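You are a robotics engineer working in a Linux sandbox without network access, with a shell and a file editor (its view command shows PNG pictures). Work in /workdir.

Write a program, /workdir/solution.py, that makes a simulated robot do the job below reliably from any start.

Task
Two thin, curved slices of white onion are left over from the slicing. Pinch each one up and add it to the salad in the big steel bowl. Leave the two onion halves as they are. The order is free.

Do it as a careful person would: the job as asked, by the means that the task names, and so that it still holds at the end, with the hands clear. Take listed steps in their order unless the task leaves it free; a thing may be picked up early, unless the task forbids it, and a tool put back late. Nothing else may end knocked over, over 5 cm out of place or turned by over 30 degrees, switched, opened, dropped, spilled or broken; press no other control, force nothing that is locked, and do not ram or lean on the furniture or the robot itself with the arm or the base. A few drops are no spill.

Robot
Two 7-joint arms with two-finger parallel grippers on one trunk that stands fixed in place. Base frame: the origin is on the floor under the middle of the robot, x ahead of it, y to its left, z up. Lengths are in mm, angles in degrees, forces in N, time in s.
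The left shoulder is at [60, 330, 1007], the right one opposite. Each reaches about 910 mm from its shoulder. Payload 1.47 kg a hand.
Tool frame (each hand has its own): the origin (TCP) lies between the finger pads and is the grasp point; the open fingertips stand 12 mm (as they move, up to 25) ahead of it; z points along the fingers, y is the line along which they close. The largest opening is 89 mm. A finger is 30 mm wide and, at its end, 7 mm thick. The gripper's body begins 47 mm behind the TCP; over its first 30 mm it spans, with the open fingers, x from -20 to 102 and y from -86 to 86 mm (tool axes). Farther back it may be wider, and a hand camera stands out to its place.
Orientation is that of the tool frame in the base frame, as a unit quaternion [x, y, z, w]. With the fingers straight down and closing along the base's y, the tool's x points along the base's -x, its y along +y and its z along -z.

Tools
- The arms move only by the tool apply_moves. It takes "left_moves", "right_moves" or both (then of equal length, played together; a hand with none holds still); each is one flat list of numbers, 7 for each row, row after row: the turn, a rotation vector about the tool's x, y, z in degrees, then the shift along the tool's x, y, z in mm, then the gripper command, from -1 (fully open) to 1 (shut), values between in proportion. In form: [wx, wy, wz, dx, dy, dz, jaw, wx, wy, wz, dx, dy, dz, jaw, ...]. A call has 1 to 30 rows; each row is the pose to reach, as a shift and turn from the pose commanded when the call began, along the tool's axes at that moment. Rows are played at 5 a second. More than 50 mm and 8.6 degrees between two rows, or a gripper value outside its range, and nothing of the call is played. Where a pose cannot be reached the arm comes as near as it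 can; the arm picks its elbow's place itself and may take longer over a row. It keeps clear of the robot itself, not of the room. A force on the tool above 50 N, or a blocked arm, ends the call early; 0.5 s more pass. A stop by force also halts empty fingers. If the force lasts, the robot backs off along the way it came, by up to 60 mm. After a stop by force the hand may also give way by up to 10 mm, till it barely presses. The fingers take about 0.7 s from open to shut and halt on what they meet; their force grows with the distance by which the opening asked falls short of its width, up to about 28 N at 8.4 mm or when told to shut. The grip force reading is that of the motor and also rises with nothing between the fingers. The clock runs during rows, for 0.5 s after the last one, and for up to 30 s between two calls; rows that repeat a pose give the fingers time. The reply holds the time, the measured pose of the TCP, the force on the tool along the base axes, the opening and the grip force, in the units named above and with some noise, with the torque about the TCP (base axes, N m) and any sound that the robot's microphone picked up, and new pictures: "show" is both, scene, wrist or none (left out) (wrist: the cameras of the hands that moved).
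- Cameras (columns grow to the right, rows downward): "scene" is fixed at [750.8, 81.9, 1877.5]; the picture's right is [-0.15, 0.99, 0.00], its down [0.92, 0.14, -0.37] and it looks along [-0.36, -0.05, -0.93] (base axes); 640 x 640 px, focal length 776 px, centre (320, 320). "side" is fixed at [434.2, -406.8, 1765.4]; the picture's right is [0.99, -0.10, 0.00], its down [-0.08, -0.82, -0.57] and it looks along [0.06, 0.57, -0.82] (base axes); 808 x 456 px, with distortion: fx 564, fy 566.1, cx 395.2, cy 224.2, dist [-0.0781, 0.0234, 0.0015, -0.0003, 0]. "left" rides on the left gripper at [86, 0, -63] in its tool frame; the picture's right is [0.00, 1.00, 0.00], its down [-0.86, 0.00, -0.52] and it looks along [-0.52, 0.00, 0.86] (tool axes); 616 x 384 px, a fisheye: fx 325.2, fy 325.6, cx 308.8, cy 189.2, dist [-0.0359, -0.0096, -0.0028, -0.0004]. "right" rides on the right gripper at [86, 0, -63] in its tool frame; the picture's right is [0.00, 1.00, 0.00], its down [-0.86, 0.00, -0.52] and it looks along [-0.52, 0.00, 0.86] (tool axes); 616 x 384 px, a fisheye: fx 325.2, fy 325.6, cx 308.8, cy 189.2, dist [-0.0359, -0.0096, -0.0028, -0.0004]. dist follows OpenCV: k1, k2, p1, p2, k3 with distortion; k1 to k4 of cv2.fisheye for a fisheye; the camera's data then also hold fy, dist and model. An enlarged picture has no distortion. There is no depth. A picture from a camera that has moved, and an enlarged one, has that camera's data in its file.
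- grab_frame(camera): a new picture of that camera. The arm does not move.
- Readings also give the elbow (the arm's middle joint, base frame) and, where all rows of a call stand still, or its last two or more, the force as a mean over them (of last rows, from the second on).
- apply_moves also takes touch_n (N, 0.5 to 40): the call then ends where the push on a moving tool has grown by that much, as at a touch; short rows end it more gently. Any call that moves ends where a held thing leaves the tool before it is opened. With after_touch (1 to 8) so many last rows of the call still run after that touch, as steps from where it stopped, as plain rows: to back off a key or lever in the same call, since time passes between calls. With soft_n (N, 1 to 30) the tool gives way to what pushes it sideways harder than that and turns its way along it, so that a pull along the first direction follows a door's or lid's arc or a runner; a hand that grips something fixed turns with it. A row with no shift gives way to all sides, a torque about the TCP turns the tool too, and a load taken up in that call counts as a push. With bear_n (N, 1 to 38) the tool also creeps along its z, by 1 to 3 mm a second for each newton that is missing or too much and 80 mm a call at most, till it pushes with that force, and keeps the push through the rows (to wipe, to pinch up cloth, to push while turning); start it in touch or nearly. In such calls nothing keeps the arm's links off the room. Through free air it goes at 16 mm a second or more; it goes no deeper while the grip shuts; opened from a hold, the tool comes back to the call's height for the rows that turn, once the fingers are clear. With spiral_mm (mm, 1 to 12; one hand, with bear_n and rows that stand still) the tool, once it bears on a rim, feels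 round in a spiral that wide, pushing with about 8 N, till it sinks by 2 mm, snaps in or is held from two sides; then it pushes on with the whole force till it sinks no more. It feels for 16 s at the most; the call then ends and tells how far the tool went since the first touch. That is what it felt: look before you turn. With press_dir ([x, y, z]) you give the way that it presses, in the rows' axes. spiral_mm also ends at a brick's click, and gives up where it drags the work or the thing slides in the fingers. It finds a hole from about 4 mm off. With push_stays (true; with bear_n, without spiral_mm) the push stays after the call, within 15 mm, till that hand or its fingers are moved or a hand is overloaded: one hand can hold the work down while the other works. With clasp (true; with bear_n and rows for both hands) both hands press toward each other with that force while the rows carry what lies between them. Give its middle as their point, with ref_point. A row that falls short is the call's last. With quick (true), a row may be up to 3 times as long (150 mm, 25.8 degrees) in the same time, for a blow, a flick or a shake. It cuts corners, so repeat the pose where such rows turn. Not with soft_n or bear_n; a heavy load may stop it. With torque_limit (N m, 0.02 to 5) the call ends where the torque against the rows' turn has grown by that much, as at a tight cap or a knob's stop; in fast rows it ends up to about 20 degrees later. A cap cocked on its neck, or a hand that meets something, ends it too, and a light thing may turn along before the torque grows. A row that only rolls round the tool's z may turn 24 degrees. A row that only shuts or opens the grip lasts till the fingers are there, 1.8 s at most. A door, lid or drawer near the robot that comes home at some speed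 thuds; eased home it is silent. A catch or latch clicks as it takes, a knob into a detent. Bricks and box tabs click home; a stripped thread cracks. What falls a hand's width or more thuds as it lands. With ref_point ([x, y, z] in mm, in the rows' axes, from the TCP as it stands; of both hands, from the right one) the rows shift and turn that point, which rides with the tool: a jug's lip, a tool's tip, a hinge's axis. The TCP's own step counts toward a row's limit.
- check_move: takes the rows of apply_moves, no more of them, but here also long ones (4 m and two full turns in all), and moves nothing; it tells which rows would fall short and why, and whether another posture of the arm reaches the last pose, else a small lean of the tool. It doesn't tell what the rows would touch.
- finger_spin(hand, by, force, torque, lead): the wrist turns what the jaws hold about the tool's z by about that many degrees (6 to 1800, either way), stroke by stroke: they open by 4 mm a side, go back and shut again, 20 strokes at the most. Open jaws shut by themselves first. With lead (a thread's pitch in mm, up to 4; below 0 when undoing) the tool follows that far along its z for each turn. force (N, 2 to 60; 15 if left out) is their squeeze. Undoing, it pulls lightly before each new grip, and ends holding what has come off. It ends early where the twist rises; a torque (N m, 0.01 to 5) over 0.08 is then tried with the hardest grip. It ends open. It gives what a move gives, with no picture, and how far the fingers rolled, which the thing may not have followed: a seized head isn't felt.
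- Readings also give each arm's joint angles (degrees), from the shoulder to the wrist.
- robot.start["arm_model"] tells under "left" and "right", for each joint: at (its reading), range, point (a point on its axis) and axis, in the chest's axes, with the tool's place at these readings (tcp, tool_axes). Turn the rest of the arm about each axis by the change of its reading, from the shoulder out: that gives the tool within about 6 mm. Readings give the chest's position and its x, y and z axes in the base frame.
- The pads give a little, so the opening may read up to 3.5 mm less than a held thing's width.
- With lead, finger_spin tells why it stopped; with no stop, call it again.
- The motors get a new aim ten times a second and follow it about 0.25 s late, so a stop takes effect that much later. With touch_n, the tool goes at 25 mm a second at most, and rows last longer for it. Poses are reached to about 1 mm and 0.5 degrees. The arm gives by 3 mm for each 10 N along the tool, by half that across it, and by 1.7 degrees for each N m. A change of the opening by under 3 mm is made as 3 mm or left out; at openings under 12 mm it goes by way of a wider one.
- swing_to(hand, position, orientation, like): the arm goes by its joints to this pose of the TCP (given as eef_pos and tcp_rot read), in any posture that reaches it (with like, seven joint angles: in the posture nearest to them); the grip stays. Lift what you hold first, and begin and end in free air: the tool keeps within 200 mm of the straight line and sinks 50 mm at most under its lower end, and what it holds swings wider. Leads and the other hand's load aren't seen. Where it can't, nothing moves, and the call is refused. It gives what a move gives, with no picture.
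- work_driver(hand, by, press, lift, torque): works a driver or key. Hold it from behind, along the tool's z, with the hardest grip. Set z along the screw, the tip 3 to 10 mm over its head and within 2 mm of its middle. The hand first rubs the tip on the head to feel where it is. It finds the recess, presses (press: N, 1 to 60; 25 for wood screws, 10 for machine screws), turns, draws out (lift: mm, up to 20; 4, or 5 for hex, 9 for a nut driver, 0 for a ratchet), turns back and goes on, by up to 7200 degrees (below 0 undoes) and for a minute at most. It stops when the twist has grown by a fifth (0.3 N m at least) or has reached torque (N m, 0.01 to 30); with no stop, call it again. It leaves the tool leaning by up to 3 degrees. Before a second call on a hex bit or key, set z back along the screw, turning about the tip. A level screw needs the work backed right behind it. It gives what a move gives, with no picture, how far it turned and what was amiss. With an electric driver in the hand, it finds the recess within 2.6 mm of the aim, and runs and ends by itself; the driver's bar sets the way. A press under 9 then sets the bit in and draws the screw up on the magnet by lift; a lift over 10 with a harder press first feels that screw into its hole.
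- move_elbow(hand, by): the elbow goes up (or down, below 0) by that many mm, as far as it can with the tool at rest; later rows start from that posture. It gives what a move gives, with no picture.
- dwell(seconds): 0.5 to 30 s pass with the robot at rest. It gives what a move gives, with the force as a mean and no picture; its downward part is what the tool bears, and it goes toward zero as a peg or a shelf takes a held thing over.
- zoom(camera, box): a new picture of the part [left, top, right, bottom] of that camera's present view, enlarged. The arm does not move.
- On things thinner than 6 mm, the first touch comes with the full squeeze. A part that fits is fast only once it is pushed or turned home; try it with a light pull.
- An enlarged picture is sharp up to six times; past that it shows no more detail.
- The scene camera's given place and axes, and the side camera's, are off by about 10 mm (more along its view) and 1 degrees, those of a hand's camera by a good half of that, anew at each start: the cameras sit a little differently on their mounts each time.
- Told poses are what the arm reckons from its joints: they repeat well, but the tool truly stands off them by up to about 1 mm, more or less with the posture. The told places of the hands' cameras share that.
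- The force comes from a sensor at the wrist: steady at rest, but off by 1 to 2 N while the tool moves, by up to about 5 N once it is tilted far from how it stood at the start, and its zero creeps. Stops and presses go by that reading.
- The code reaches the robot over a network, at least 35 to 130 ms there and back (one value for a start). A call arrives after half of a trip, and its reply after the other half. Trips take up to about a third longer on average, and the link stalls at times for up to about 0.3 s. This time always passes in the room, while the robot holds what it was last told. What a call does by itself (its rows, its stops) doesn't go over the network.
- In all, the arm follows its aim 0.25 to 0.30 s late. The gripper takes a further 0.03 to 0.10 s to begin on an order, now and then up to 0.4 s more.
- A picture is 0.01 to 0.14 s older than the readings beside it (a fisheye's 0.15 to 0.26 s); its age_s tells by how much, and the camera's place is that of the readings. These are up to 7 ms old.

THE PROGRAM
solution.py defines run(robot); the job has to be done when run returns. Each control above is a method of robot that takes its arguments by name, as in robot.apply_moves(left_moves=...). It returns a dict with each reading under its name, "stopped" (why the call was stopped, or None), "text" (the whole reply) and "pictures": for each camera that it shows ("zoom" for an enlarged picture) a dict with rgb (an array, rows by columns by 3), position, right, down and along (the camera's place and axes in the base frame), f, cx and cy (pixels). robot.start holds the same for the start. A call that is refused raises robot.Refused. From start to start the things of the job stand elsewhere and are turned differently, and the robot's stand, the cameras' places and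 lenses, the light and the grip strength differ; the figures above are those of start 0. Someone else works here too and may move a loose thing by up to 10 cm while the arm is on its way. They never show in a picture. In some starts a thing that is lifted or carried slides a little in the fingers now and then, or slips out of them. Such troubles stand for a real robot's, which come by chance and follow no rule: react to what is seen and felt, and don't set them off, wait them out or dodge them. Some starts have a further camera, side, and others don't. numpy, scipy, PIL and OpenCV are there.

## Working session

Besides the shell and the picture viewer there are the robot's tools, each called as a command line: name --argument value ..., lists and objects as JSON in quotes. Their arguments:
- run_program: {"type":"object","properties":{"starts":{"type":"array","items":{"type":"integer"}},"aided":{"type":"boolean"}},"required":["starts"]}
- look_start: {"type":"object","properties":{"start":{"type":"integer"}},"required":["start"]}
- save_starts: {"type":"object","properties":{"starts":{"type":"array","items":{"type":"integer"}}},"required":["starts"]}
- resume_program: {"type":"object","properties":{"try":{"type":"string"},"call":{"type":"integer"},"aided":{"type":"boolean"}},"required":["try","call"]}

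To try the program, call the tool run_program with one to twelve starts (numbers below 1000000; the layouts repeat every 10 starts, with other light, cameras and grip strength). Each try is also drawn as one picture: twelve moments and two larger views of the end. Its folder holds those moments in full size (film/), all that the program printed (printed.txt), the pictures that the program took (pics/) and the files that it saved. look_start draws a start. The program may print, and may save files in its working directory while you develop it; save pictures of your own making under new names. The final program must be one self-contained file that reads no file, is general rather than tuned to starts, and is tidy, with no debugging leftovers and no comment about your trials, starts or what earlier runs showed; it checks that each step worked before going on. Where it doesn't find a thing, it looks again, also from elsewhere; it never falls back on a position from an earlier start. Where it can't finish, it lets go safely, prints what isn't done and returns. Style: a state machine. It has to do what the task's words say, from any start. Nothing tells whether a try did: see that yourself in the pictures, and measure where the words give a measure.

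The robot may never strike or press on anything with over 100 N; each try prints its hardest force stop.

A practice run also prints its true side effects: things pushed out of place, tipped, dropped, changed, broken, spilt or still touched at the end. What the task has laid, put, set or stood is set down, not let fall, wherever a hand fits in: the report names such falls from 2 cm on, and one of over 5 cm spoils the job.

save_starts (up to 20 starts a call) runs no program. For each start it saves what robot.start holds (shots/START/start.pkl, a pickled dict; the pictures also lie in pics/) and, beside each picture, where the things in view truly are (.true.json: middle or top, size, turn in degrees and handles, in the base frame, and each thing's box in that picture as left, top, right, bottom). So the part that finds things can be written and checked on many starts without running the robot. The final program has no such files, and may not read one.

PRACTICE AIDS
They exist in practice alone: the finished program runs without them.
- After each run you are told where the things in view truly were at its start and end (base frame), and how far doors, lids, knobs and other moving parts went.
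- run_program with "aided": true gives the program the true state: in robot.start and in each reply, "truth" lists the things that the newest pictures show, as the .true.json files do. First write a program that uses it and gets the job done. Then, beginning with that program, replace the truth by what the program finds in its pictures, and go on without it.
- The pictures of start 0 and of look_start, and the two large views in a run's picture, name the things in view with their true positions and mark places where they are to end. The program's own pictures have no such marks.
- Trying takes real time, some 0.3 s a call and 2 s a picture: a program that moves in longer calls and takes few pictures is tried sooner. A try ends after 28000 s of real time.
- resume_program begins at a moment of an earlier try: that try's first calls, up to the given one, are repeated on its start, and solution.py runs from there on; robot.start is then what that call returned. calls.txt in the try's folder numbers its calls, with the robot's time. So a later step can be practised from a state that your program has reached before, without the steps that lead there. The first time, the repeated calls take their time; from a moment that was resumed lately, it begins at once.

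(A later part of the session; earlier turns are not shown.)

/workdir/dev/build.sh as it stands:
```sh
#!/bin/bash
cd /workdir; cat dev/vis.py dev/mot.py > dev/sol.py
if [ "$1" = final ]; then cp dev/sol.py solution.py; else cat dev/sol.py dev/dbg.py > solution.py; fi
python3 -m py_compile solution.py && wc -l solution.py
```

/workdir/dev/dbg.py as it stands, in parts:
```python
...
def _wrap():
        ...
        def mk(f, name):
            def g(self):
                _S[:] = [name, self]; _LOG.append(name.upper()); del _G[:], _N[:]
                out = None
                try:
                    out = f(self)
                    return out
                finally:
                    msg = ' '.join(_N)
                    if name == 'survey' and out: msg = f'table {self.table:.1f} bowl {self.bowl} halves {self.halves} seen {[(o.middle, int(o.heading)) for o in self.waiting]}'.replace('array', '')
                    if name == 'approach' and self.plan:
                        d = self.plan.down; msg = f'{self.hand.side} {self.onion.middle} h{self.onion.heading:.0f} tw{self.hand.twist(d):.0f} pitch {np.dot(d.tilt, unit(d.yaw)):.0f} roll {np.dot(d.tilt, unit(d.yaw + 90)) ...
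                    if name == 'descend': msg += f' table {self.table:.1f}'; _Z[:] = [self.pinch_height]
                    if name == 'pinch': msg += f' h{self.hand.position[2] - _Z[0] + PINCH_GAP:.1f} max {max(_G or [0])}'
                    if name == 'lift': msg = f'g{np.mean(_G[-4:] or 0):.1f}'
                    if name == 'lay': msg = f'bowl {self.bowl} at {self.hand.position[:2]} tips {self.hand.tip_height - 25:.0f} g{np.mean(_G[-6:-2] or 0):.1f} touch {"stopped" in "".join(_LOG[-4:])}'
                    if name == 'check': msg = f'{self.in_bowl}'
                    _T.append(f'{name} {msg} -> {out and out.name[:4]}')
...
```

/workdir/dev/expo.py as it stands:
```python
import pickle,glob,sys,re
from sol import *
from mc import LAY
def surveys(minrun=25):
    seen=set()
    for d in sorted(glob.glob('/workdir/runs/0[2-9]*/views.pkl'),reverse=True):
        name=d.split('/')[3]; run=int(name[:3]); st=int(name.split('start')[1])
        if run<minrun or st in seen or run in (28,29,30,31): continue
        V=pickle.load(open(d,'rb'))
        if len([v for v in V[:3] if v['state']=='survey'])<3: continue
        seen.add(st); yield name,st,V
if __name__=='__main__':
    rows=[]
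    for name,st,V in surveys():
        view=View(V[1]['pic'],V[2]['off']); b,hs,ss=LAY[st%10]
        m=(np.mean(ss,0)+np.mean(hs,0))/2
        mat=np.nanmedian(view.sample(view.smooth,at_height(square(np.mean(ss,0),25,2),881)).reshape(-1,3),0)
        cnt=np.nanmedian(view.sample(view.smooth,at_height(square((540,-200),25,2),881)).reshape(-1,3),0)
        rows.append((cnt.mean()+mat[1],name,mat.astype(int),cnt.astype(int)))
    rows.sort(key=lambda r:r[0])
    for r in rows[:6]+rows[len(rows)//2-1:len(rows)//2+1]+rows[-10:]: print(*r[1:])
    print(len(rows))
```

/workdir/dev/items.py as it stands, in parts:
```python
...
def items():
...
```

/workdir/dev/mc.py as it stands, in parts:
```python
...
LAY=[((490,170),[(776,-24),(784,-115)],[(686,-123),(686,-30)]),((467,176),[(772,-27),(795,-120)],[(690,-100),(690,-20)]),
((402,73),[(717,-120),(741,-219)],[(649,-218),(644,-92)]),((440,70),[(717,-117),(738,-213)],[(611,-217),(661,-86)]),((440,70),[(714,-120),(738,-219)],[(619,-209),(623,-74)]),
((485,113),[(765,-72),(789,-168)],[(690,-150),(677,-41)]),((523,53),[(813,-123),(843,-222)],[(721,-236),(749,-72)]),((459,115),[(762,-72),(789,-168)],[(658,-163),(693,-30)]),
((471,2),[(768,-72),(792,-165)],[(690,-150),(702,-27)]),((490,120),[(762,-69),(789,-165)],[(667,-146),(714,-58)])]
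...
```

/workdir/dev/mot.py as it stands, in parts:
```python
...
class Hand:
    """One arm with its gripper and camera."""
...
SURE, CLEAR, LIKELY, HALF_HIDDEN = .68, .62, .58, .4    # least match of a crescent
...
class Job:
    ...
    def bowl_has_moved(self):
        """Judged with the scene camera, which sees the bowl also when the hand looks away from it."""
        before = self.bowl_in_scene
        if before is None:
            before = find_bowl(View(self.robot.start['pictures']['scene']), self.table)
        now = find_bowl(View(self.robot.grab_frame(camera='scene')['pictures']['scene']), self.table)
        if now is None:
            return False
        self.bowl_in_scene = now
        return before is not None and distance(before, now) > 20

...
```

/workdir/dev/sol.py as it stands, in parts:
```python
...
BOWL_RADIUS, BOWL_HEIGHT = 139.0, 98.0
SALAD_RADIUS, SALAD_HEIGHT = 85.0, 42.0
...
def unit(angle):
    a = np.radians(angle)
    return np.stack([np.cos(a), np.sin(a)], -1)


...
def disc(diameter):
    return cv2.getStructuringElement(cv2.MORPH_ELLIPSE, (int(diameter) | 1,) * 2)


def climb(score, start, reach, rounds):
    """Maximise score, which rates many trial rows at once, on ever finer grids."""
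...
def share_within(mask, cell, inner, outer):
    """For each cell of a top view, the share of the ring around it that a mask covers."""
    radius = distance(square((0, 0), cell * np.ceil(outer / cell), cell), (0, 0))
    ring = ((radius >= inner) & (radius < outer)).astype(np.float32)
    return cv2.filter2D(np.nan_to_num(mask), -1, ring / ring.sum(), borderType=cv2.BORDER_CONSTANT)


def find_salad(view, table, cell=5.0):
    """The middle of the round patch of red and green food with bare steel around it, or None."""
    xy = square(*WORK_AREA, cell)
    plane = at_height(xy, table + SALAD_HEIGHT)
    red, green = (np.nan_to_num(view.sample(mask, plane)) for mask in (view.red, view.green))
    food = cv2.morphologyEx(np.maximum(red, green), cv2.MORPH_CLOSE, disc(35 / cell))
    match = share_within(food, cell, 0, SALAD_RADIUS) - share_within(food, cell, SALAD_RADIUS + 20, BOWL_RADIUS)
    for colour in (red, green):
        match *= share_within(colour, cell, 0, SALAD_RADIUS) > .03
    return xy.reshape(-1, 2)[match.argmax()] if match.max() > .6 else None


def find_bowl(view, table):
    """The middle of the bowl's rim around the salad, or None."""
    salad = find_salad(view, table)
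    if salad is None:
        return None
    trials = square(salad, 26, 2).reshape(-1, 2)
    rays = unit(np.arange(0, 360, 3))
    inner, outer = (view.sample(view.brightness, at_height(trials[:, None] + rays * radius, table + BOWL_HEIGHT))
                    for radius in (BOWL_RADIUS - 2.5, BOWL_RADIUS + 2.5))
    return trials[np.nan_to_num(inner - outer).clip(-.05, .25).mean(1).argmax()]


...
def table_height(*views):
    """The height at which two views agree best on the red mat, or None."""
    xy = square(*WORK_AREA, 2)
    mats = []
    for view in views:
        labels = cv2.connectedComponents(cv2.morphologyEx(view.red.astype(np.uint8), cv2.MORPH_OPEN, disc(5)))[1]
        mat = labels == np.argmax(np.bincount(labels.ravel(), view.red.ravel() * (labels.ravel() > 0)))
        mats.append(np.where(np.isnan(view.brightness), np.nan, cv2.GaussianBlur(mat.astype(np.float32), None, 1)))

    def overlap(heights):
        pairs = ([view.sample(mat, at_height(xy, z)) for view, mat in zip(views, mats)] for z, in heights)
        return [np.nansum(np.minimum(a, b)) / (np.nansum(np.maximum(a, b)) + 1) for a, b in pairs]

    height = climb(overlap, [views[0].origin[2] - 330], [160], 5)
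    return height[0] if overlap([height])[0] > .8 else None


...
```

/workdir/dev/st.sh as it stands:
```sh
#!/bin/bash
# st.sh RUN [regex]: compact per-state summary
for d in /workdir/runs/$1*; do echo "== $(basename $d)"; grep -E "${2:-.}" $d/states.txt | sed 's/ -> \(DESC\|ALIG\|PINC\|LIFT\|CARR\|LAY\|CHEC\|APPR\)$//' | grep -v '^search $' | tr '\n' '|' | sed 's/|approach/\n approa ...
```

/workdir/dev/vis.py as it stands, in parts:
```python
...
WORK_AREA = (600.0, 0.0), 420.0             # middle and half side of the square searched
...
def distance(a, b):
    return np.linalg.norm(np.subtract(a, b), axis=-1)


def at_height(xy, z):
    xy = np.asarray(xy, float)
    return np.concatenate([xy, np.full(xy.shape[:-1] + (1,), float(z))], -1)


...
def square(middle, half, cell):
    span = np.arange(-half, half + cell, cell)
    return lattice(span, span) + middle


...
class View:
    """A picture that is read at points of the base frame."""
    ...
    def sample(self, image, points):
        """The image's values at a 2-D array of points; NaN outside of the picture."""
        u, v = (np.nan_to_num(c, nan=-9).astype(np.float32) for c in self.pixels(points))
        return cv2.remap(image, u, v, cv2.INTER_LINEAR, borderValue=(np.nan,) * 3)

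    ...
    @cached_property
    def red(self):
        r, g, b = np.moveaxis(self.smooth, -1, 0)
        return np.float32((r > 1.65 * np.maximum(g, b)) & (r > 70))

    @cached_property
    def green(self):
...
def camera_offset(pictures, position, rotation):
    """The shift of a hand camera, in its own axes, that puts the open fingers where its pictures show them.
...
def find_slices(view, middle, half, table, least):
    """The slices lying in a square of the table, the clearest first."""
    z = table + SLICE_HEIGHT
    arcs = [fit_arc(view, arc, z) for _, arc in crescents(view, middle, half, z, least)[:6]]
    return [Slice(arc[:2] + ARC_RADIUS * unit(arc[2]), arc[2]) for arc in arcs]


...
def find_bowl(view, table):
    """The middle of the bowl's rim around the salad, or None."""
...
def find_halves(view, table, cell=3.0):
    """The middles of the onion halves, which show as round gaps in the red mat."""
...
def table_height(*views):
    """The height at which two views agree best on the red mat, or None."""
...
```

View /workdir/v/a.png

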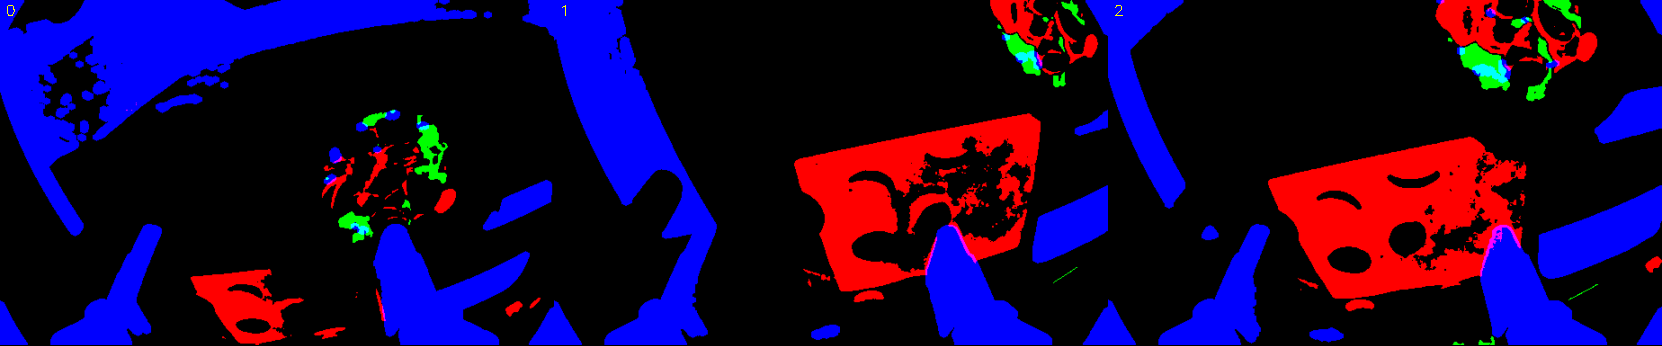

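```bash
cd /workdir/dev; python3 - <<'E'
s=open('vis.py').read()
old='''    def red(self):
        r, g, b = np.moveaxis(self.smooth, -1, 0)
        return np.float32((r > 1.65 * np.maximum(g, b)) & (r > 70))
'''
new='''    def red(self):
        r, g, b = np.moveaxis(self.smooth, -1, 0)
        overexposed = (r > 245) & (r - g > 35 + abs(g - b))
        return np.float32((r > 1.65 * np.maximum(g, b)) & (r > 70) | overexposed)
'''
assert old in s
open('vis.py','w').write(s.replace(old,new))
s=open('dbg.py').read()
open('dbg.py','w').write(s.replace("if name == 'survey' and out:","if name == 'survey' and out and self.table:"))
E
./build.sh; cat > expo2.py <<'E'
import sys, collections
from expo import *
def gained(pic,g):
    rgb=np.asarray(pic['rgb'],np.float32)
    return dict(pic,rgb=np.clip(rgb*g+np.random.default_rng(0).normal(0,1.5,rgb.shape),0,254).astype(np.uint8)) if g!=1 else pic
def level_of(V):
    view=View(V[1]['pic'],V[2]['off'])
    c=np.nanmedian(view.sample(view.smooth,at_height(square((540,-200),25,2),881)).reshape(-1,3),0)[1]
    return 330 if c>250 else c
if __name__=='__main__':
  levels=[int(a) for a in sys.argv[2:]]
  for name,st,V in surveys(int(sys.argv[1])):
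    b,hs,ss=LAY[st%10]; L=level_of(V)
    for lev in levels:
        g=lev/L if lev else 1
        pics=[gained(v['pic'],g) for v in V[:3]]
        off=camera_offset(pics,V[0]['p'],Rotation.from_quat(V[0]['q'])); off0=camera_offset([v['pic'] for v in V[:3]],V[0]['p'],Rotation.from_quat(V[0]['q']))
        vs=[View(p,off) for p in pics]; bad=[]
        if distance(off,off0)>2: bad.append(f'off {distance(off,off0):.0f}')
        h=table_height(vs[1],vs[2])
        if h is None or abs(h-882)>9: bad.append(f'table {h and round(h-882)}')
        bw=next((x for x in (find_bowl(v,882) for v in vs) if x is not None),None)
        if bw is None or distance(bw,b)>14: bad.append(f'bowl {None if bw is None else round(distance(bw,b))}')
        H=[x for v in vs[1:] for x in find_halves(v,882)]
        if not all(any(distance(x,t)<22 for x in H) for t in hs): bad.append('half missing')
        n=sum(distance(x,ss).min()<75 and distance(x,hs).min()>30 for x in H)
        if n: bad.append(f'{n} false halves')
        S=[o.middle for v in vs for o in find_slices(v,*WORK_AREA,882,SURE)]
        if not all(any(distance(x,t)<25 for x in S) for t in ss): bad.append('slice missing')
        n=sum(distance(x,ss).min()>25 and distance(x,b)>170 for x in S)
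        if n: bad.append(f'{n} false slices')
        C=[v for v in V if v['state'] in ('carry','check')][1::2]
        e=[(lambda x: 999 if x is None else int(distance(x,b)))(find_bowl(View(gained(v['pic'],g),off),882)) for v in C]
        if e and max(e)>18: bad.append(f'over bowl {e}')
        A=[v for v in V if v['state']=='align'][-3:]
        for v in A:
            r=[find_slices(View(p,off0),v['p'][:2],50,v['table'],HALF_HIDDEN)[:1] for p in (v['pic'],gained(v['pic'],g))]
            if r[0] and (not r[1] or distance(r[0][0].middle,r[1][0].middle)>2.5): bad.append('align')
        if bad: print(name,int(L),lev,bad,flush=True)
E
(python3 expo2.py 33 0 75 > /tmp/e1.txt 2>&1 &) ; timeout 560 python3 expo2.py 33 330 390 > /tmp/e2.txt 2>&1; cat /tmp/e1.txt /tmp/e2.txt
```

```text
1037 solution.py
037_start8407 194 75 ['over bowl [16, 36, 15, 1]']
037_start71396 178 0 ['over bowl [7, 11, 7, 19]']
037_start71396 178 75 ['over bowl [7, 10, 8, 21]']
037_start6285 330 0 ['bowl None']
037_start6285 330 75 ['table -251', 'bowl None', 'half missing']
037_start50574 219 75 ['bowl None']
037_start38162 184 0 ['over bowl [22, 7, 6, 16]']
037_start38162 184 75 ['2 false halves']
037_start271826 227 75 ['over bowl [6, 5, 999, 999]']
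037_start1039 209 75 ['bowl None']
036_start8 185 75 ['bowl 16', '2 false halves']
036_start6 174 0 ['over bowl [16, 20, 8, 11]']
036_start1 206 75 ['2 false halves']
033_start654324 188 75 ['over bowl [7, 7, 999, 999]']
033_start5002 169 75 ['2 false halves', 'over bowl [11, 21, 8, 8]']
033_start303038 167 75 ['2 false halves']
033_start20417 216 75 ['bowl None', 'half missing', 'over bowl [8, 35, 8, 8]']
033_start1066 200 0 ['over bowl [9, 9, 15, 20]']
033_start1066 200 75 ['over bowl [10, 9, 7, 20]']
037_start925118 101 330 ['bowl None']
037_start925118 101 390 ['off 43', 'table None', 'bowl None', 'half missing', '4 false halves', 'slice missing', '3 false slices', 'over bowl [999, 999, 999, 999]']
037_start8407 194 390 ['table None']
037_start71396 178 390 ['table None']
037_start6285 330 330 ['bowl None']
037_start6285 330 390 ['bowl None']
037_start493 151 330 ['bowl 15']
037_start493 151 390 ['bowl 15']
037_start333339 182 390 ['slice missing', 'align']
037_start2751 109 330 ['bowl 35']
037_start2751 109 390 ['bowl None', 'slice missing', 'over bowl [8, 4, 999, 8]']
037_start271826 227 330 ['table None']
037_start271826 227 390 ['table None', '1 false halves', 'slice missing']
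037_start140 193 390 ['table None']
037_start1039 209 390 ['bowl None']
036_start9 150 330 ['slice missing']
036_start9 150 390 ['table None', 'bowl None', 'slice missing', 'over bowl [8, 999, 7, 7, 8, 1]']
036_start8 185 330 ['table None', '1 false halves']
036_start8 185 390 ['table None', 'bowl 19', 'half missing', '1 false halves']
036_start6 174 390 ['table None', 'bowl None', 'over bowl [999, 9, 8, 11]']
036_start4 183 330 ['align', 'align']
036_start4 183 390 ['table None', '1 false halves', 'align', 'align']
035_start77776 172 390 ['table None', '2 false halves']
033_start480011 194 330 ['align']
033_start480011 194 390 ['align']
033_start303038 167 390 ['table None', 'bowl 26']
033_start1066 200 390 ['table None', '2 false halves', 'slice missing']
```

```bash
cd /workdir/dev; cat > expo3.py <<'E'
import sys
from expo2 import *
def salad_map(view, table, cell=5.0):
    xy = square(*WORK_AREA, cell)
    plane = at_height(xy, table + SALAD_HEIGHT)
    red, green = (np.nan_to_num(view.sample(mask, plane)) for mask in (view.red, view.green))
    food = cv2.morphologyEx(np.maximum(red, green), cv2.MORPH_CLOSE, disc(35 / cell))
    match = share_within(food, cell, 0, SALAD_RADIUS) - share_within(food, cell, SALAD_RADIUS + 20, BOWL_RADIUS)
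    for colour in (red, green):
        match *= share_within(colour, cell, 0, SALAD_RADIUS) > .03
    return xy, match
def th(*views):
    xy = square(*WORK_AREA, 2); mats = []
    for view in views:
        labels = cv2.connectedComponents(cv2.morphologyEx(view.red.astype(np.uint8), cv2.MORPH_OPEN, disc(5)))[1]
        mat = labels == np.argmax(np.bincount(labels.ravel(), view.red.ravel() * (labels.ravel() > 0)))
        mats.append(np.where(np.isnan(view.brightness), np.nan, cv2.GaussianBlur(mat.astype(np.float32), None, 1)))
    def overlap(heights):
        pairs = ([view.sample(mat, at_height(xy, z)) for view, mat in zip(views, mats)] for z, in heights)
        return [np.nansum(np.minimum(a, b)) / (np.nansum(np.maximum(a, b)) + 1) for a, b in pairs]
    height = climb(overlap, [views[0].origin[2] - 330], [160], 5)
    return height[0], overlap([height])[0]
if __name__=='__main__':
  S=[];T=[]
  for name,st,V in surveys(33):
    b,hs,ss=LAY[st%10]; L=level_of(V)
    off=camera_offset([v['pic'] for v in V[:3]],V[0]['p'],Rotation.from_quat(V[0]['q']))
    for lev in (0,75,330,390):
        if L==330 and lev: continue
        g=lev/L if lev else 1
        use=V[:3]+[v for v in V if v['state'] in ('carry','check')][1:2]
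        vs=[View(gained(v['pic'],g),off) for v in use]
        for k,v in enumerate(vs):
            xy,m=salad_map(v,882); i=np.unravel_index(m.argmax(),m.shape)
            S.append((lev,k,m.max(),distance(xy[i],b),name))
        if lev>100:
            h,o=th(vs[1],vs[2]); T.append((lev,o,h-882))
  pickle.dump((S,T),open('/tmp/st.pkl','wb'))
  for k in range(4):
    for lo,hi in ((0,.3),(.3,.4),(.4,.5),(.5,.6),(.6,.7),(.7,1.1)):
        r=[s for s in S if s[1]==k and lo<=s[2]<hi]
        if r: print('view',k,lo,hi,'n',len(r),'levels',dict(collections.Counter(s[0] for s in r)),'err',np.percentile([s[3] for s in r],[0,50,100]).round())
  print(sorted((round(float(o),2),int(e),lev) for lev,o,e in T if o<.88))
E
python3 expo3.py
```

```text
view 0 0 0.3 n 2 levels {390: 1, 75: 1} err [ 14. 263. 513.]
view 0 0.4 0.5 n 6 levels {330: 2, 390: 3, 75: 1} err [ 8. 12. 21.]
view 0 0.5 0.6 n 11 levels {390: 5, 0: 2, 75: 3, 330: 1} err [ 6. 12. 21.]
view 0 0.6 0.7 n 19 levels {75: 5, 390: 7, 330: 7} err [10. 17. 21.]
view 0 0.7 1.1 n 63 levels {0: 24, 75: 15, 330: 15, 390: 9} err [ 4. 15. 21.]
view 1 0 0.3 n 63 levels {390: 18, 0: 15, 75: 15, 330: 15} err [  7. 541. 666.]
view 1 0.3 0.4 n 15 levels {330: 5, 0: 4, 75: 4, 390: 2} err [10. 23. 29.]
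view 1 0.4 0.5 n 4 levels {0: 2, 75: 1, 390: 1} err [18. 25. 27.]
view 1 0.5 0.6 n 1 levels {330: 1} err [17. 17. 17.]
view 1 0.6 0.7 n 3 levels {390: 3} err [22. 22. 23.]
view 1 0.7 1.1 n 15 levels {0: 5, 75: 5, 330: 4, 390: 1} err [14. 17. 19.]
view 2 0 0.3 n 42 levels {0: 9, 75: 12, 330: 10, 390: 11} err [  0.  22. 541.]
view 2 0.3 0.4 n 15 levels {330: 6, 390: 5, 0: 3, 75: 1} err [10. 24. 28.]
view 2 0.4 0.5 n 16 levels {330: 2, 390: 5, 75: 5, 0: 4} err [ 5. 16. 25.]
view 2 0.5 0.6 n 10 levels {0: 5, 75: 2, 330: 3} err [ 5. 19. 29.]
view 2 0.6 0.7 n 4 levels {390: 3, 330: 1} err [17. 17. 19.]
view 2 0.7 1.1 n 14 levels {0: 5, 75: 5, 330: 3, 390: 1} err [12. 17. 21.]
view 3 0.5 0.6 n 2 levels {390: 2} err [ 8.  9. 10.]
view 3 0.6 0.7 n 3 levels {330: 1, 390: 1, 75: 1} err [ 8. 11. 17.]
view 3 0.7 1.1 n 95 levels {0: 25, 75: 24, 330: 24, 390: 22} err [ 3. 10. 26.]
[(0.34, 5, 390), (0.56, 3, 390), (0.57, 8, 330), (0.58, -6, 390), (0.58, 4, 390), (0.59, -3, 390), (0.67, 3, 390), (0.74, -6, 390), (0.77, 0, 390), (0.78, 0, 390), (0.78, 7, 390), (0.79, 5, 330), (0.8, -3, 390), (0.8, 5, 390), (0.81, 0, 390), (0.82, 0, 390), (0.82, 3, 330), (0.83, 0, 390), (0.83, 2, 390), (0.83, 4, 330), (0.86, 0, 390), (0.87, 1, 330)]
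```

```bash
cd /workdir/dev; cat > expo4.py <<'E'
import sys
from expo3 import *
R=collections.defaultdict(list)
for name,st,V in surveys(27):
    b,hs,ss=LAY[st%10]; L=level_of(V)
    off=camera_offset([v['pic'] for v in V[:3]],V[0]['p'],Rotation.from_quat(V[0]['q']))
    for lev in (0,75,330):
        if L==330 and lev: continue
        g=lev/L if lev else 1
        use=[V[0]]+[v for v in V if v['state'] in ('carry','check')][1:4:2]
        for k,v in enumerate(use):
            view=View(gained(v['pic'],g),off)
            xy,m=salad_map(view,882); i=np.unravel_index(m.argmax(),m.shape)
            if m.max()<.42: R[lev,min(k,1),'none'].append(1); continue
            salad=xy[i]
            trials = square(salad, 26, 2).reshape(-1, 2)
            rays = unit(np.arange(0, 360, 3))
            inner, outer = (view.sample(view.brightness, at_height(trials[:, None] + rays * radius, 882 + BOWL_HEIGHT)) for radius in (BOWL_RADIUS - 2.5, BOWL_RADIUS + 2.5))
            d=np.nan_to_num(inner-outer); pr=distance(trials,salad)
            for n,sc in dict(A=d.clip(-.05,.25).mean(1),B=d.clip(-.05,.25).mean(1)-.0005*pr,B2=d.clip(-.05,.25).mean(1)-3e-5*pr**2,C=abs(d).clip(0,.25).mean(1)-2e-5*pr**2,D=abs(d).clip(0,.1).mean(1)-1e-5*pr**2,E=d.clip(0,.1).mean(1)-1e-5*pr**2,F=d.clip(0,.15).mean(1)-1e-5*pr**2).items():
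                R[lev,min(k,1),n].append(distance(trials[sc.argmax()],b))
for k in sorted(R): print(k,len(R[k]),np.percentile(R[k],[50,90,100]).round(1))
E
python3 expo4.py
```

```text
(0, 0, 'A') 44 [ 5.   8.  10.3]
(0, 0, 'B') 44 [ 5.   8.1 12.2]
(0, 0, 'B2') 44 [ 5.   8.7 12.2]
(0, 0, 'C') 44 [ 5.  10.8 29.4]
(0, 0, 'D') 44 [ 5.5 17.1 30.9]
(0, 0, 'E') 44 [ 5.7  9.  13. ]
(0, 0, 'F') 44 [ 5.7  8.8 13. ]
(0, 1, 'A') 86 [ 9.9 16.9 22.1]
(0, 1, 'B') 86 [ 9.  16.2 22.1]
(0, 1, 'B2') 86 [ 8.4 16.5 22.1]
(0, 1, 'C') 86 [11.9 17.  20.4]
(0, 1, 'D') 86 [12.6 17.4 20.4]
(0, 1, 'E') 86 [12.2 17.  21. ]
(0, 1, 'F') 86 [11.6 17.9 21. ]
(75, 0, 'A') 42 [ 5.1  8.9 16.2]
(75, 0, 'B') 42 [ 5.1  8.9 16.2]
(75, 0, 'B2') 42 [ 5.2  8.9 16.2]
(75, 0, 'C') 42 [ 5.7 10.  29.4]
(75, 0, 'D') 42 [ 6.2 13.3 30.9]
(75, 0, 'E') 42 [ 6.   8.6 13. ]
(75, 0, 'F') 42 [ 5.2  9.7 12.2]
(75, 0, 'none') 1 [1. 1. 1.]
(75, 1, 'A') 85 [ 8.2 16.6 36.9]
(75, 1, 'B') 85 [ 8.2 15.4 21.4]
(75, 1, 'B2') 85 [ 8.1 15.6 30.5]
(75, 1, 'C') 85 [11.7 17.  25.6]
(75, 1, 'D') 85 [11.7 17.5 30. ]
(75, 1, 'E') 85 [11.2 18.1 30.5]
(75, 1, 'F') 85 [11.2 18.2 30.5]
(75, 1, 'none') 1 [1. 1. 1.]
(330, 0, 'A') 43 [ 4.2 10.  34.8]
(330, 0, 'B') 43 [ 4.5 11.  20.8]
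(330, 0, 'B2') 43 [ 4.5 11.  20.8]
(330, 0, 'C') 43 [ 4.2 10.  32. ]
(330, 0, 'D') 43 [ 5.  20.4 34.5]
(330, 0, 'E') 43 [ 4.2 10.7 19.7]
(330, 0, 'F') 43 [ 4.2  9.7 19.7]
(330, 1, 'A') 86 [ 7.6 13.  17.1]
(330, 1, 'B') 86 [ 7.3 11.6 14.8]
(330, 1, 'B2') 86 [ 7.3 11.6 26.9]
(330, 1, 'C') 86 [ 9.  16.2 28.3]
(330, 1, 'D') 86 [10.  18.  28.3]
(330, 1, 'E') 86 [ 9.4 15.2 28.3]
(330, 1, 'F') 86 [ 8.5 14.8 19.1]
```

```bash
cd /workdir/dev; python3 - <<'E'
def edit(name, pairs):
    s=open(name).read()
    for a,b in pairs:
        assert s.count(a)==1,(s.count(a),a)
        s=s.replace(a,b)
    open(name,'w').write(s)
edit('vis.py',[
("def find_salad(view, table, cell=5.0):","def find_salad(view, table, least, cell=5.0):"),
("if match.max() > .6 else None","if match.max() > least else None"),
('''def find_bowl(view, table):
    """The middle of the bowl's rim around the salad, or None."""
    salad = find_salad(view, table)
''','''def find_bowl(view, table, least=.45):
    """The middle of the bowl's rim around the salad, or None if less than that share of the salad shows."""
    salad = find_salad(view, table, least)
'''),
("    return trials[np.nan_to_num(inner - outer).clip(-.05, .25).mean(1).argmax()]\n",
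 "    contrast = np.nan_to_num(inner - outer).clip(-.05, .25).mean(1)\n    return trials[np.argmax(contrast - distance(trials, salad) / 2000)]\n"),
("overlap([height])[0] > .8","overlap([height])[0] > .5"),
])
edit('mot.py',[
("""        before = self.bowl_in_scene
        if before is None:
            before = find_bowl(View(self.robot.start['pictures']['scene']), self.table)
        now = find_bowl(View(self.robot.grab_frame(camera='scene')['pictures']['scene']), self.table)
""","""        def bowl_in(reply):
            return find_bowl(View(reply['pictures']['scene']), self.table, least=.6)

        before = bowl_in(self.robot.start) if self.bowl_in_scene is None else self.bowl_in_scene
        now = bowl_in(self.robot.grab_frame(camera='scene'))
"""),
])
E
./build.sh; awk 'length>120' sol.py; cat > gain.py <<'E'


_GAIN = [1.0]
_photo = Hand.photograph
def _gained(pic):
    return dict(pic, rgb=np.clip(np.asarray(pic['rgb'], np.float32) * _GAIN[0], 0, 254).astype(np.uint8))
_run = run
def run(robot):
    class R:
        Refused = robot.Refused
        def __getattr__(self, n): return getattr(robot, n)
        def grab_frame(self, camera):
            r = robot.grab_frame(camera=camera)
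            if camera == 'right':
                if _GAIN[1:] == []:
                    v = View(r['pictures'][camera])
                    c = np.nanmedian(v.sample(v.smooth, at_height(square((500, -200), 25, 2), 881)).reshape(-1, 3), 0)[1]
                    _GAIN[:] = [1 if c > 250 else TARGET / c, c]; print('gain', _GAIN)
                r['pictures'][camera] = _gained(r['pictures'][camera])
            return r
    _run(R())
TARGET = 330
E
cat gain.py >> ../solution.py
```

```text
1039 solution.py
```

run_program --starts '[6285,271826,1039,2751,4]' --aided true

```text
start 6285: the program ran to its end; ended at 182 s after 149 calls; force stops 0; side effects: none; picture: runs/038_start6285/film.png
truly, at the start (base frame, mm): slice of onion middle [690.0, -150.0, 883.0], turned -90.0 degrees; big steel salad bowl middle [485.0, 113.0, 929.0], turned 89.0 degrees; slice of onion middle [677.0, -41.0, 883.0], turned 106.0 degrees; strip of chilli middle [454.0, 139.0, 922.0], turned 90.0 degrees; slice of tomato middle [427.0, 124.0, 911.0], turned 89.0 degrees; slice of tomato middle [456.0, 126.0, 916.0], turned 90.0 degrees; pinch of chopped herbs middle [423.0, 145.0, 903.0], turned 89.0 degrees; pinch of chopped herbs middle [419.0, 106.0, 903.0], turned 89.0 degrees; pinch of chopped herbs middle [444.0, 172.0, 903.0], turned 89.0 degrees; slice of tomato middle [430.0, 76.0, 912.0], turned 89.0 degrees; strip of chilli middle [475.0, 147.0, 913.0], turned 97.0 degrees; strip of chilli middle [466.0, 93.0, 917.0], turned 100.0 degrees; strip of chilli middle [464.0, 85.0, 917.0], turned 90.0 degrees; pinch of chopped herbs middle [463.0, 150.0, 903.0], turned 89.0 degrees; slice of tomato middle [484.0, 97.0, 918.0], turned 91.0 degrees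; pinch of chopped herbs middle [426.0, 71.0, 903.0], turned 89.0 degrees
truly, at the end (base frame, mm): slice of onion middle [512.0, 96.0, 920.0], turned -53.0 degrees; big steel salad bowl middle [485.0, 113.0, 929.0], turned 89.0 degrees; slice of onion middle [462.0, 109.0, 924.0], turned 122.0 degrees; pinch of chopped herbs middle [444.0, 172.0, 903.0], turned 89.0 degrees; strip of chilli middle [454.0, 139.0, 922.0], turned 90.0 degrees
truly, parts that move: top drawer slides from 0 (shut) to 475 (open) mm: 0 at the start, 0 to 0 on the way, 0 at the end
gain [1, np.float32(254.09474)]
Done: both slices are in the salad

start 271826: the program ran to its end; ended at 244 s after 184 calls; force stops 0; side effects: none; picture: runs/038_start271826/film.png
truly, at the start (base frame, mm): slice of onion middle [721.0, -236.0, 883.0], turned 171.0 degrees; big steel salad bowl middle [523.0, 53.0, 929.0], turned 87.0 degrees; slice of onion middle [749.0, -72.0, 883.0], turned -107.0 degrees; strip of chilli middle [493.0, 81.0, 922.0], turned 87.0 degrees; slice of tomato middle [465.0, 67.0, 911.0], turned 87.0 degrees; pinch of chopped herbs middle [462.0, 88.0, 903.0], turned 87.0 degrees; slice of tomato middle [495.0, 67.0, 916.0], turned 87.0 degrees; crumb of minced pork middle [505.0, 117.0, 911.0], turned 87.0 degrees; pinch of chopped herbs middle [485.0, 114.0, 903.0], turned 87.0 degrees; pinch of chopped herbs middle [457.0, 49.0, 903.0], turned 87.0 degrees; strip of chilli middle [515.0, 88.0, 913.0], turned 94.0 degrees; strip of chilli middle [519.0, 132.0, 909.0], turned 104.0 degrees; pinch of chopped herbs middle [483.0, 69.0, 903.0], turned 87.0 degrees; slice of tomato middle [467.0, 19.0, 912.0], turned 87.0 degrees;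 strip of chilli middle [503.0, 34.0, 917.0], turned 98.0 degrees; pinch of chopped herbs middle [503.0, 91.0, 903.0], turned 87.0 degrees
truly, at the end (base frame, mm): slice of onion middle [504.0, 46.0, 925.0], turned 152.0 degrees; big steel salad bowl middle [523.0, 53.0, 929.0], turned 87.0 degrees; slice of onion middle [550.0, 38.0, 923.0], turned -64.0 degrees
truly, parts that move: top drawer slides from 0 (shut) to 475 (open) mm: 0 at the start, 0 to 0 on the way, 0 at the end
gain [np.float32(1.4472209), np.float32(228.02324)]
Done: both slices are in the salad

start 1039: the program ran to its end; ended at 165 s after 151 calls; force stops 0; side effects: none; picture: runs/038_start1039/film.png
truly, at the start (base frame, mm): slice of onion middle [667.0, -146.0, 883.0], turned 58.0 degrees; big steel salad bowl middle [490.0, 120.0, 929.0], turned -90.0 degrees; slice of onion middle [714.0, -58.0, 883.0], turned -93.0 degrees; slice of tomato middle [437.0, 42.0, 926.0], turned -90.0 degrees; slice of tomato middle [415.0, 124.0, 921.0], turned -80.0 degrees; strip of chilli middle [415.0, 74.0, 918.0], turned -78.0 degrees; slice of tomato middle [424.0, 125.0, 916.0], turned -90.0 degrees; crumb of minced pork middle [419.0, 97.0, 910.0], turned -89.0 degrees; pinch of chopped herbs middle [413.0, 110.0, 917.0], turned -88.0 degrees; slice of tomato middle [443.0, 68.0, 914.0], turned -92.0 degrees; slice of tomato middle [465.0, 79.0, 917.0], turned -91.0 degrees; slice of tomato middle [445.0, 119.0, 910.0], turned -90.0 degrees; pinch of chopped herbs middle [423.0, 156.0, 915.0], turned -91.0 degrees; pinch of chopped herbs middle [434.0, 76.0, 903.0], turned -90.0 degrees; slice of tomato middle [459.0, 147.0, 919.0], turned -89.0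 degrees; crumb of minced pork middle [482.0, 46.0, 910.0], turned -90.0 degrees
truly, at the end (base frame, mm): slice of onion middle [472.0, 123.0, 921.0], turned 78.0 degrees; big steel salad bowl middle [490.0, 120.0, 929.0], turned -90.0 degrees; slice of onion middle [522.0, 108.0, 925.0], turned -65.0 degrees; slice of tomato middle [480.0, 184.0, 918.0], turned -88.0 degrees; pinch of chopped herbs middle [444.0, 176.0, 910.0], turned -89.0 degrees; slice of tomato middle [487.0, 192.0, 914.0], turned -88.0 degrees; pinch of chopped herbs middle [423.0, 156.0, 915.0], turned -91.0 degrees; strip of chilli middle [477.0, 169.0, 916.0], turned -73.0 degrees; slice of tomato middle [415.0, 124.0, 921.0], turned -80.0 degrees; slice of tomato middle [456.0, 157.0, 911.0], turned -89.0 degrees; pinch of chopped herbs middle [482.0, 187.0, 903.0], turned -90.0 degrees; slice of tomato middle [460.0, 148.0, 919.0], turned -89.0 degrees
truly, parts that move: top drawer slides from 0 (shut) to 475 (open) mm: 0 at the start, 0 to 0 on the way, 0 at the end
gain [np.float32(1.6030395), np.float32(205.85893)]
Done: both slices are in the salad

start 2751: the program ran to its end; ended at 181 s after 152 calls; force stops 0; side effects: none; picture: runs/038_start2751/film.png
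truly, at the start (base frame, mm): slice of onion middle [690.0, -100.0, 883.0], turned -90.0 degrees; big steel salad bowl middle [467.0, 176.0, 929.0], turned 8.0 degrees; slice of onion middle [690.0, -20.0, 883.0], turned -90.0 degrees; slice of tomato middle [405.0, 157.0, 919.0], turned 10.0 degrees; slice of tomato middle [396.0, 163.0, 915.0], turned 10.0 degrees; strip of chilli middle [395.0, 197.0, 917.0], turned 13.0 degrees; strip of chilli middle [420.0, 156.0, 916.0], turned 24.0 degrees; strip of chilli middle [410.0, 189.0, 919.0], turned 17.0 degrees; strip of chilli middle [399.0, 203.0, 916.0], turned 16.0 degrees; slice of tomato middle [444.0, 142.0, 919.0], turned 9.0 degrees; strip of chilli middle [418.0, 198.0, 917.0], turned 1.0 degrees; strip of chilli middle [430.0, 166.0, 914.0], turned 6.0 degrees; pinch of chopped herbs middle [418.0, 122.0, 910.0], turned 9.0 degrees; slice of tomato middle [423.0, 165.0, 910.0], turned 8.0 degrees; slice of tomato middle [405.0, 195.0, 911.0], turned 5.0 degrees; slice of tomato middle [435.0, 137.0, 911.0], turned 9.0 degrees
truly, at the end (base frame, mm): slice of onion middle [491.0, 161.0, 916.0], turned -57.0 degrees; big steel salad bowl middle [467.0, 176.0, 929.0], turned 8.0 degrees; slice of onion middle [459.0, 162.0, 925.0], turned -62.0 degrees; slice of tomato middle [422.0, 224.0, 912.0], turned 8.0 degrees; strip of chilli middle [399.0, 203.0, 916.0], turned 16.0 degrees; strip of chilli middle [395.0, 197.0, 917.0], turned 13.0 degrees; pinch of chopped herbs middle [416.0, 228.0, 903.0], turned 8.0 degrees; strip of chilli middle [418.0, 198.0, 917.0], turned 0.0 degrees; strip of chilli middle [410.0, 189.0, 919.0], turned 17.0 degrees; slice of tomato middle [405.0, 195.0, 911.0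], turned 5.0 degrees; pinch of chopped herbs middle [450.0, 240.0, 903.0], turned 8.0 degrees; slice of tomato middle [469.0, 235.0, 911.0], turned 8.0 degrees; pinch of chopped herbs middle [401.0, 199.0, 903.0], turned 8.0 degrees; strip of chilli middle [436.0, 193.0, 917.0], turned 9.0 degrees; slice of tomato middle [429.0, 191.0, 912.0], turned 8.0 degrees; strip of chilli middle [444.0, 192.0, 917.0], turned 12.0 degrees
truly, parts that move: top drawer slides from 0 (shut) to 475 (open) mm: 0 at the start, 0 to 0 on the way, 0 at the end
gain [np.float32(2.588583), np.float32(127.48288)]
Done: both slices are in the salad

start 4: the program ran to its end; ended at 172 s after 159 calls; force stops 0; side effects: none; picture: runs/038_start4/film.png
truly, at the start (base frame, mm): slice of onion middle [619.0, -209.0, 883.0], turned -110.0 degrees; big steel salad bowl middle [440.0, 70.0, 929.0], turned -90.0 degrees; slice of onion middle [623.0, -74.0, 883.0], turned 112.0 degrees; slice of tomato middle [365.0, 74.0, 921.0], turned -80.0 degrees; slice of tomato middle [409.0, 97.0, 919.0], turned -89.0 degrees; slice of tomato middle [374.0, 75.0, 916.0], turned -90.0 degrees; slice of tomato middle [441.0, 86.0, 918.0], turned -89.0 degrees; strip of chilli middle [427.0, 119.0, 916.0], turned -74.0 degrees; slice of tomato middle [395.0, 69.0, 910.0], turned -90.0 degrees; slice of tomato middle [415.0, 29.0, 917.0], turned -91.0 degrees; slice of tomato middle [387.0, -8.0, 926.0], turned -90.0 degrees; slice of tomato middle [430.0, 134.0, 919.0], turned -88.0 degrees; strip of chilli middle [365.0, 24.0, 918.0], turned -78.0 degrees; slice of tomato middle [406.0, 107.0, 911.0], turned -89.0 degrees; strip of chilli middle [436.0, 108.0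, 914.0], turned -92.0 degrees; pinch of chopped herbs middle [363.0, 60.0, 917.0], turned -88.0 degrees
truly, at the end (base frame, mm): slice of onion middle [420.0, 64.0, 926.0], turned -71.0 degrees; big steel salad bowl middle [440.0, 70.0, 929.0], turned -90.0 degrees; slice of onion middle [434.0, 52.0, 918.0], turned 125.0 degrees; slice of tomato middle [430.0, 134.0, 918.0], turned -88.0 degrees; slice of tomato middle [437.0, 142.0, 915.0], turned -88.0 degrees
gain [np.float32(1.6718173), np.float32(197.38998)]
Done: both slices are in the salad
```

```bash
cd /workdir; head -8 runs/038_start6285/log.txt | cut -c1-170; dev/st.sh 038 'survey|align|pinch|lay|check|None' | cut -c1-520
```

```text
SURVEY
  t3.0 l n12 [279.8, 420.7, 1226.9] F[-0.1, 0.0, 0.0] ask89.00 w88.9 g0.0 j [24, -41, -21, 103, -14, 115, -105]  
  t7.3 r n18 [298.3, -355.8, 1216.8] F[0.4, 0.0, -0.1] ask89.00 w88.9 g0.0 j [-8, -36, 1, 106, 0, 110, 55]  
  t11.5 r n18 [329.7, -172.2, 1172.4] F[0.0, -0.4, 0.1] ask89.00 w88.9 g0.0 j [27, -27, 1, 109, 0, 98, -25]  
  t15.6 r n17 [360.6, 0.3, 1130.4] F[0.7, 0.0, -0.1] ask89.00 w88.9 g0.0 j [46, -4, 1, 95, 0, 89, -117]  
  t18.2 r n8 [559.4, -171.2, 1130.0] F[0.0, -0.4, 0.0] ask89.00 w88.9 g0.0 j [28, 11, -13, 75, 2, 92, -149]  
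  t20.3 r n5 [560.3, -49.5, 1130.1] F[0.6, 0.1, 0.0] ask89.00 w88.9 g0.0 j [37, 24, -12, 57, 5, 98, -138]  
APPROACH
== 038_start1039
survey table 880.4 bowl [488. 121.] halves [([768., -69.]), ([ 792., -165.]), ([ 918., -147.])] seen [(([ 669.2, -153.6]), 297), (([703.4, -49. ]), 148)]|align (-1.9 0.2 -1) (0.2 -0.1 1)|pinch 10.8:11.2/1.4 h1.3 max 1.8|lay bowl [488. 121.] at [481.4 118.9] tips 924 g1.6 touch False|check 1|align (-0.7 -0.3 -0)|pinch 10.8:11.2/0.5 10.7:11.2/0.8 h0.9 max 0.9|lay bowl [488. 121.] at [512.6 112.8] tips 925 g0.6 touch False|check 2 -> FINI|finish  -> None|
== 038_start271826
survey table 886.8 bowl [520.  53.] halves [([ 816., -117.]), ([ 840., -213.]), ([ 957., -192.]), ([ 744., -144.])] seen [(([ 722.7, -221.7]), 50), (([736.3, -56.4]), 124)]|align (-0.3 0.9 4) (-0.2 -0.2 1)|pinch 11.2:11.6/1.6 h0.6 max 1.8|lay bowl [520.  53.] at [513.4  53.3] tips 928 g1.2 touch False|check 2|survey table 881.1 bowl [521.  53.] halves [([ 822., -120.]), ([ 846., -219.]), ([ 969., -195.]), ([ 753., -147.])] seen [(([701.9, -80.5]), 169)]|align (-2.6 0.1 0) (0.3 -0.5 -0)|pinch 11.2:11.2/0.7 10.8:11.2
== 038_start2751
survey table 884.5 bowl [450. 164.] halves [([762., -27.]), ([ 792., -120.]), ([ 810., -207.]), ([ 876., -213.])] seen [(([680.3, -15.1]), 151), (([679.4, -95.4]), 150)]|align (0.4 0.2 0)|pinch 10.9:11.2/1.1 h0.9 max 1.6|lay bowl [450. 164.] at [449.7 163.3] tips 926 g0.8 touch False|check 2|align (-1.6 -0.8 -2) (-1.6 0.3 -2) (2.1 -0.4 2) (-0.8 0.3 0)|pinch 12.1:12.0/0.7 11.7:12.4/0.2 11.6:12.0/1.9 h1.0 max 2.2|lay bowl [450. 164.] at [480.1 163.5] tips 918 g1.6 touch False|check 3 -> FINI|finish  -> None|
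== 038_start4
survey table 887.3 bowl [441.  76.] halves [([ 720., -120.]), ([ 741., -219.]), ([ 867., -210.])] seen [(([634.2, -73.6]), -5), (([ 613.1, -193.9]), 128)]|align (2.1 -0.4 1) (-0.5 0.4 -0)|pinch 11.3:11.2/0.6 10.8:11.2/0.3 10.5:10.9/1.7 h0.7 max 2.1|lay bowl [441.  76.] at [445.1  61.1] tips 927 g1.4 touch False|check 1|align (-1.6 -0.7 -2) (-1.5 0.0 -2) (0.9 -0.8 0)|pinch 10.8:11.2/1.6 h1.0 max 1.9|lay bowl [441.  76.] at [412.6  69.4] tips 927 g1.5 touch False|check 3 -> FINI|finish  -> None|
== 038_start6285
survey table 886.2 bowl [480. 116.] halves [([768., -72.]), ([ 792., -168.]), ([ 909., -237.]), ([ 915., -150.])] seen [(([684.6, -45. ]), 348), (([ 678.3, -142.6]), 151)]|align (0.7 0.2 1)|pinch 11.2:10.8/0.3 10.1:10.8/1.8 h1.2 max 2.1|lay bowl [480. 116.] at [470.1 113.4] tips 924 g1.6 touch False|check 2|align (-1.9 -0.0 -1) (1.0 -0.5 -0)|pinch 11.2:11.2/1.1 h1.2 max 1.4|lay bowl [480. 116.] at [500.6 100.4] tips 922 g0.7 touch False|check 2 -> FINI|finish  -> None|
```

```bash
cd /workdir; dev/build.sh final; grep -nE 'open\(|pickle|truth|_LOG|imwrite' solution.py; awk 'length>120' solution.py; md5sum solution.py; tail -22 solution.py
```

```text
985 solution.py
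77d5ccf0a01e67344097798ad9f9abee  solution.py
        self.let_go()
        self.waiting = []
        if self.bowl is not None and distance(self.hand.position[:2], self.bowl) < BOWL_RADIUS + 30:
            return State.CHECK
        return State.SURVEY

    def finish(self):
        """Take the hand out of the way and report."""
        try:
            self.let_go()
            self.hand.park()
        except self.troubles as trouble:
            print(f'Not done: the hand is not parked ({trouble})')
        missing = max(SLICE_COUNT - self.added(), bool(self.on_table))
        if missing:
            print(f'Not done: {missing:d} of {SLICE_COUNT} slices not in the salad')
        else:
            print('Done: both slices are in the salad')


def run(robot):
    Job(robot).run()
```

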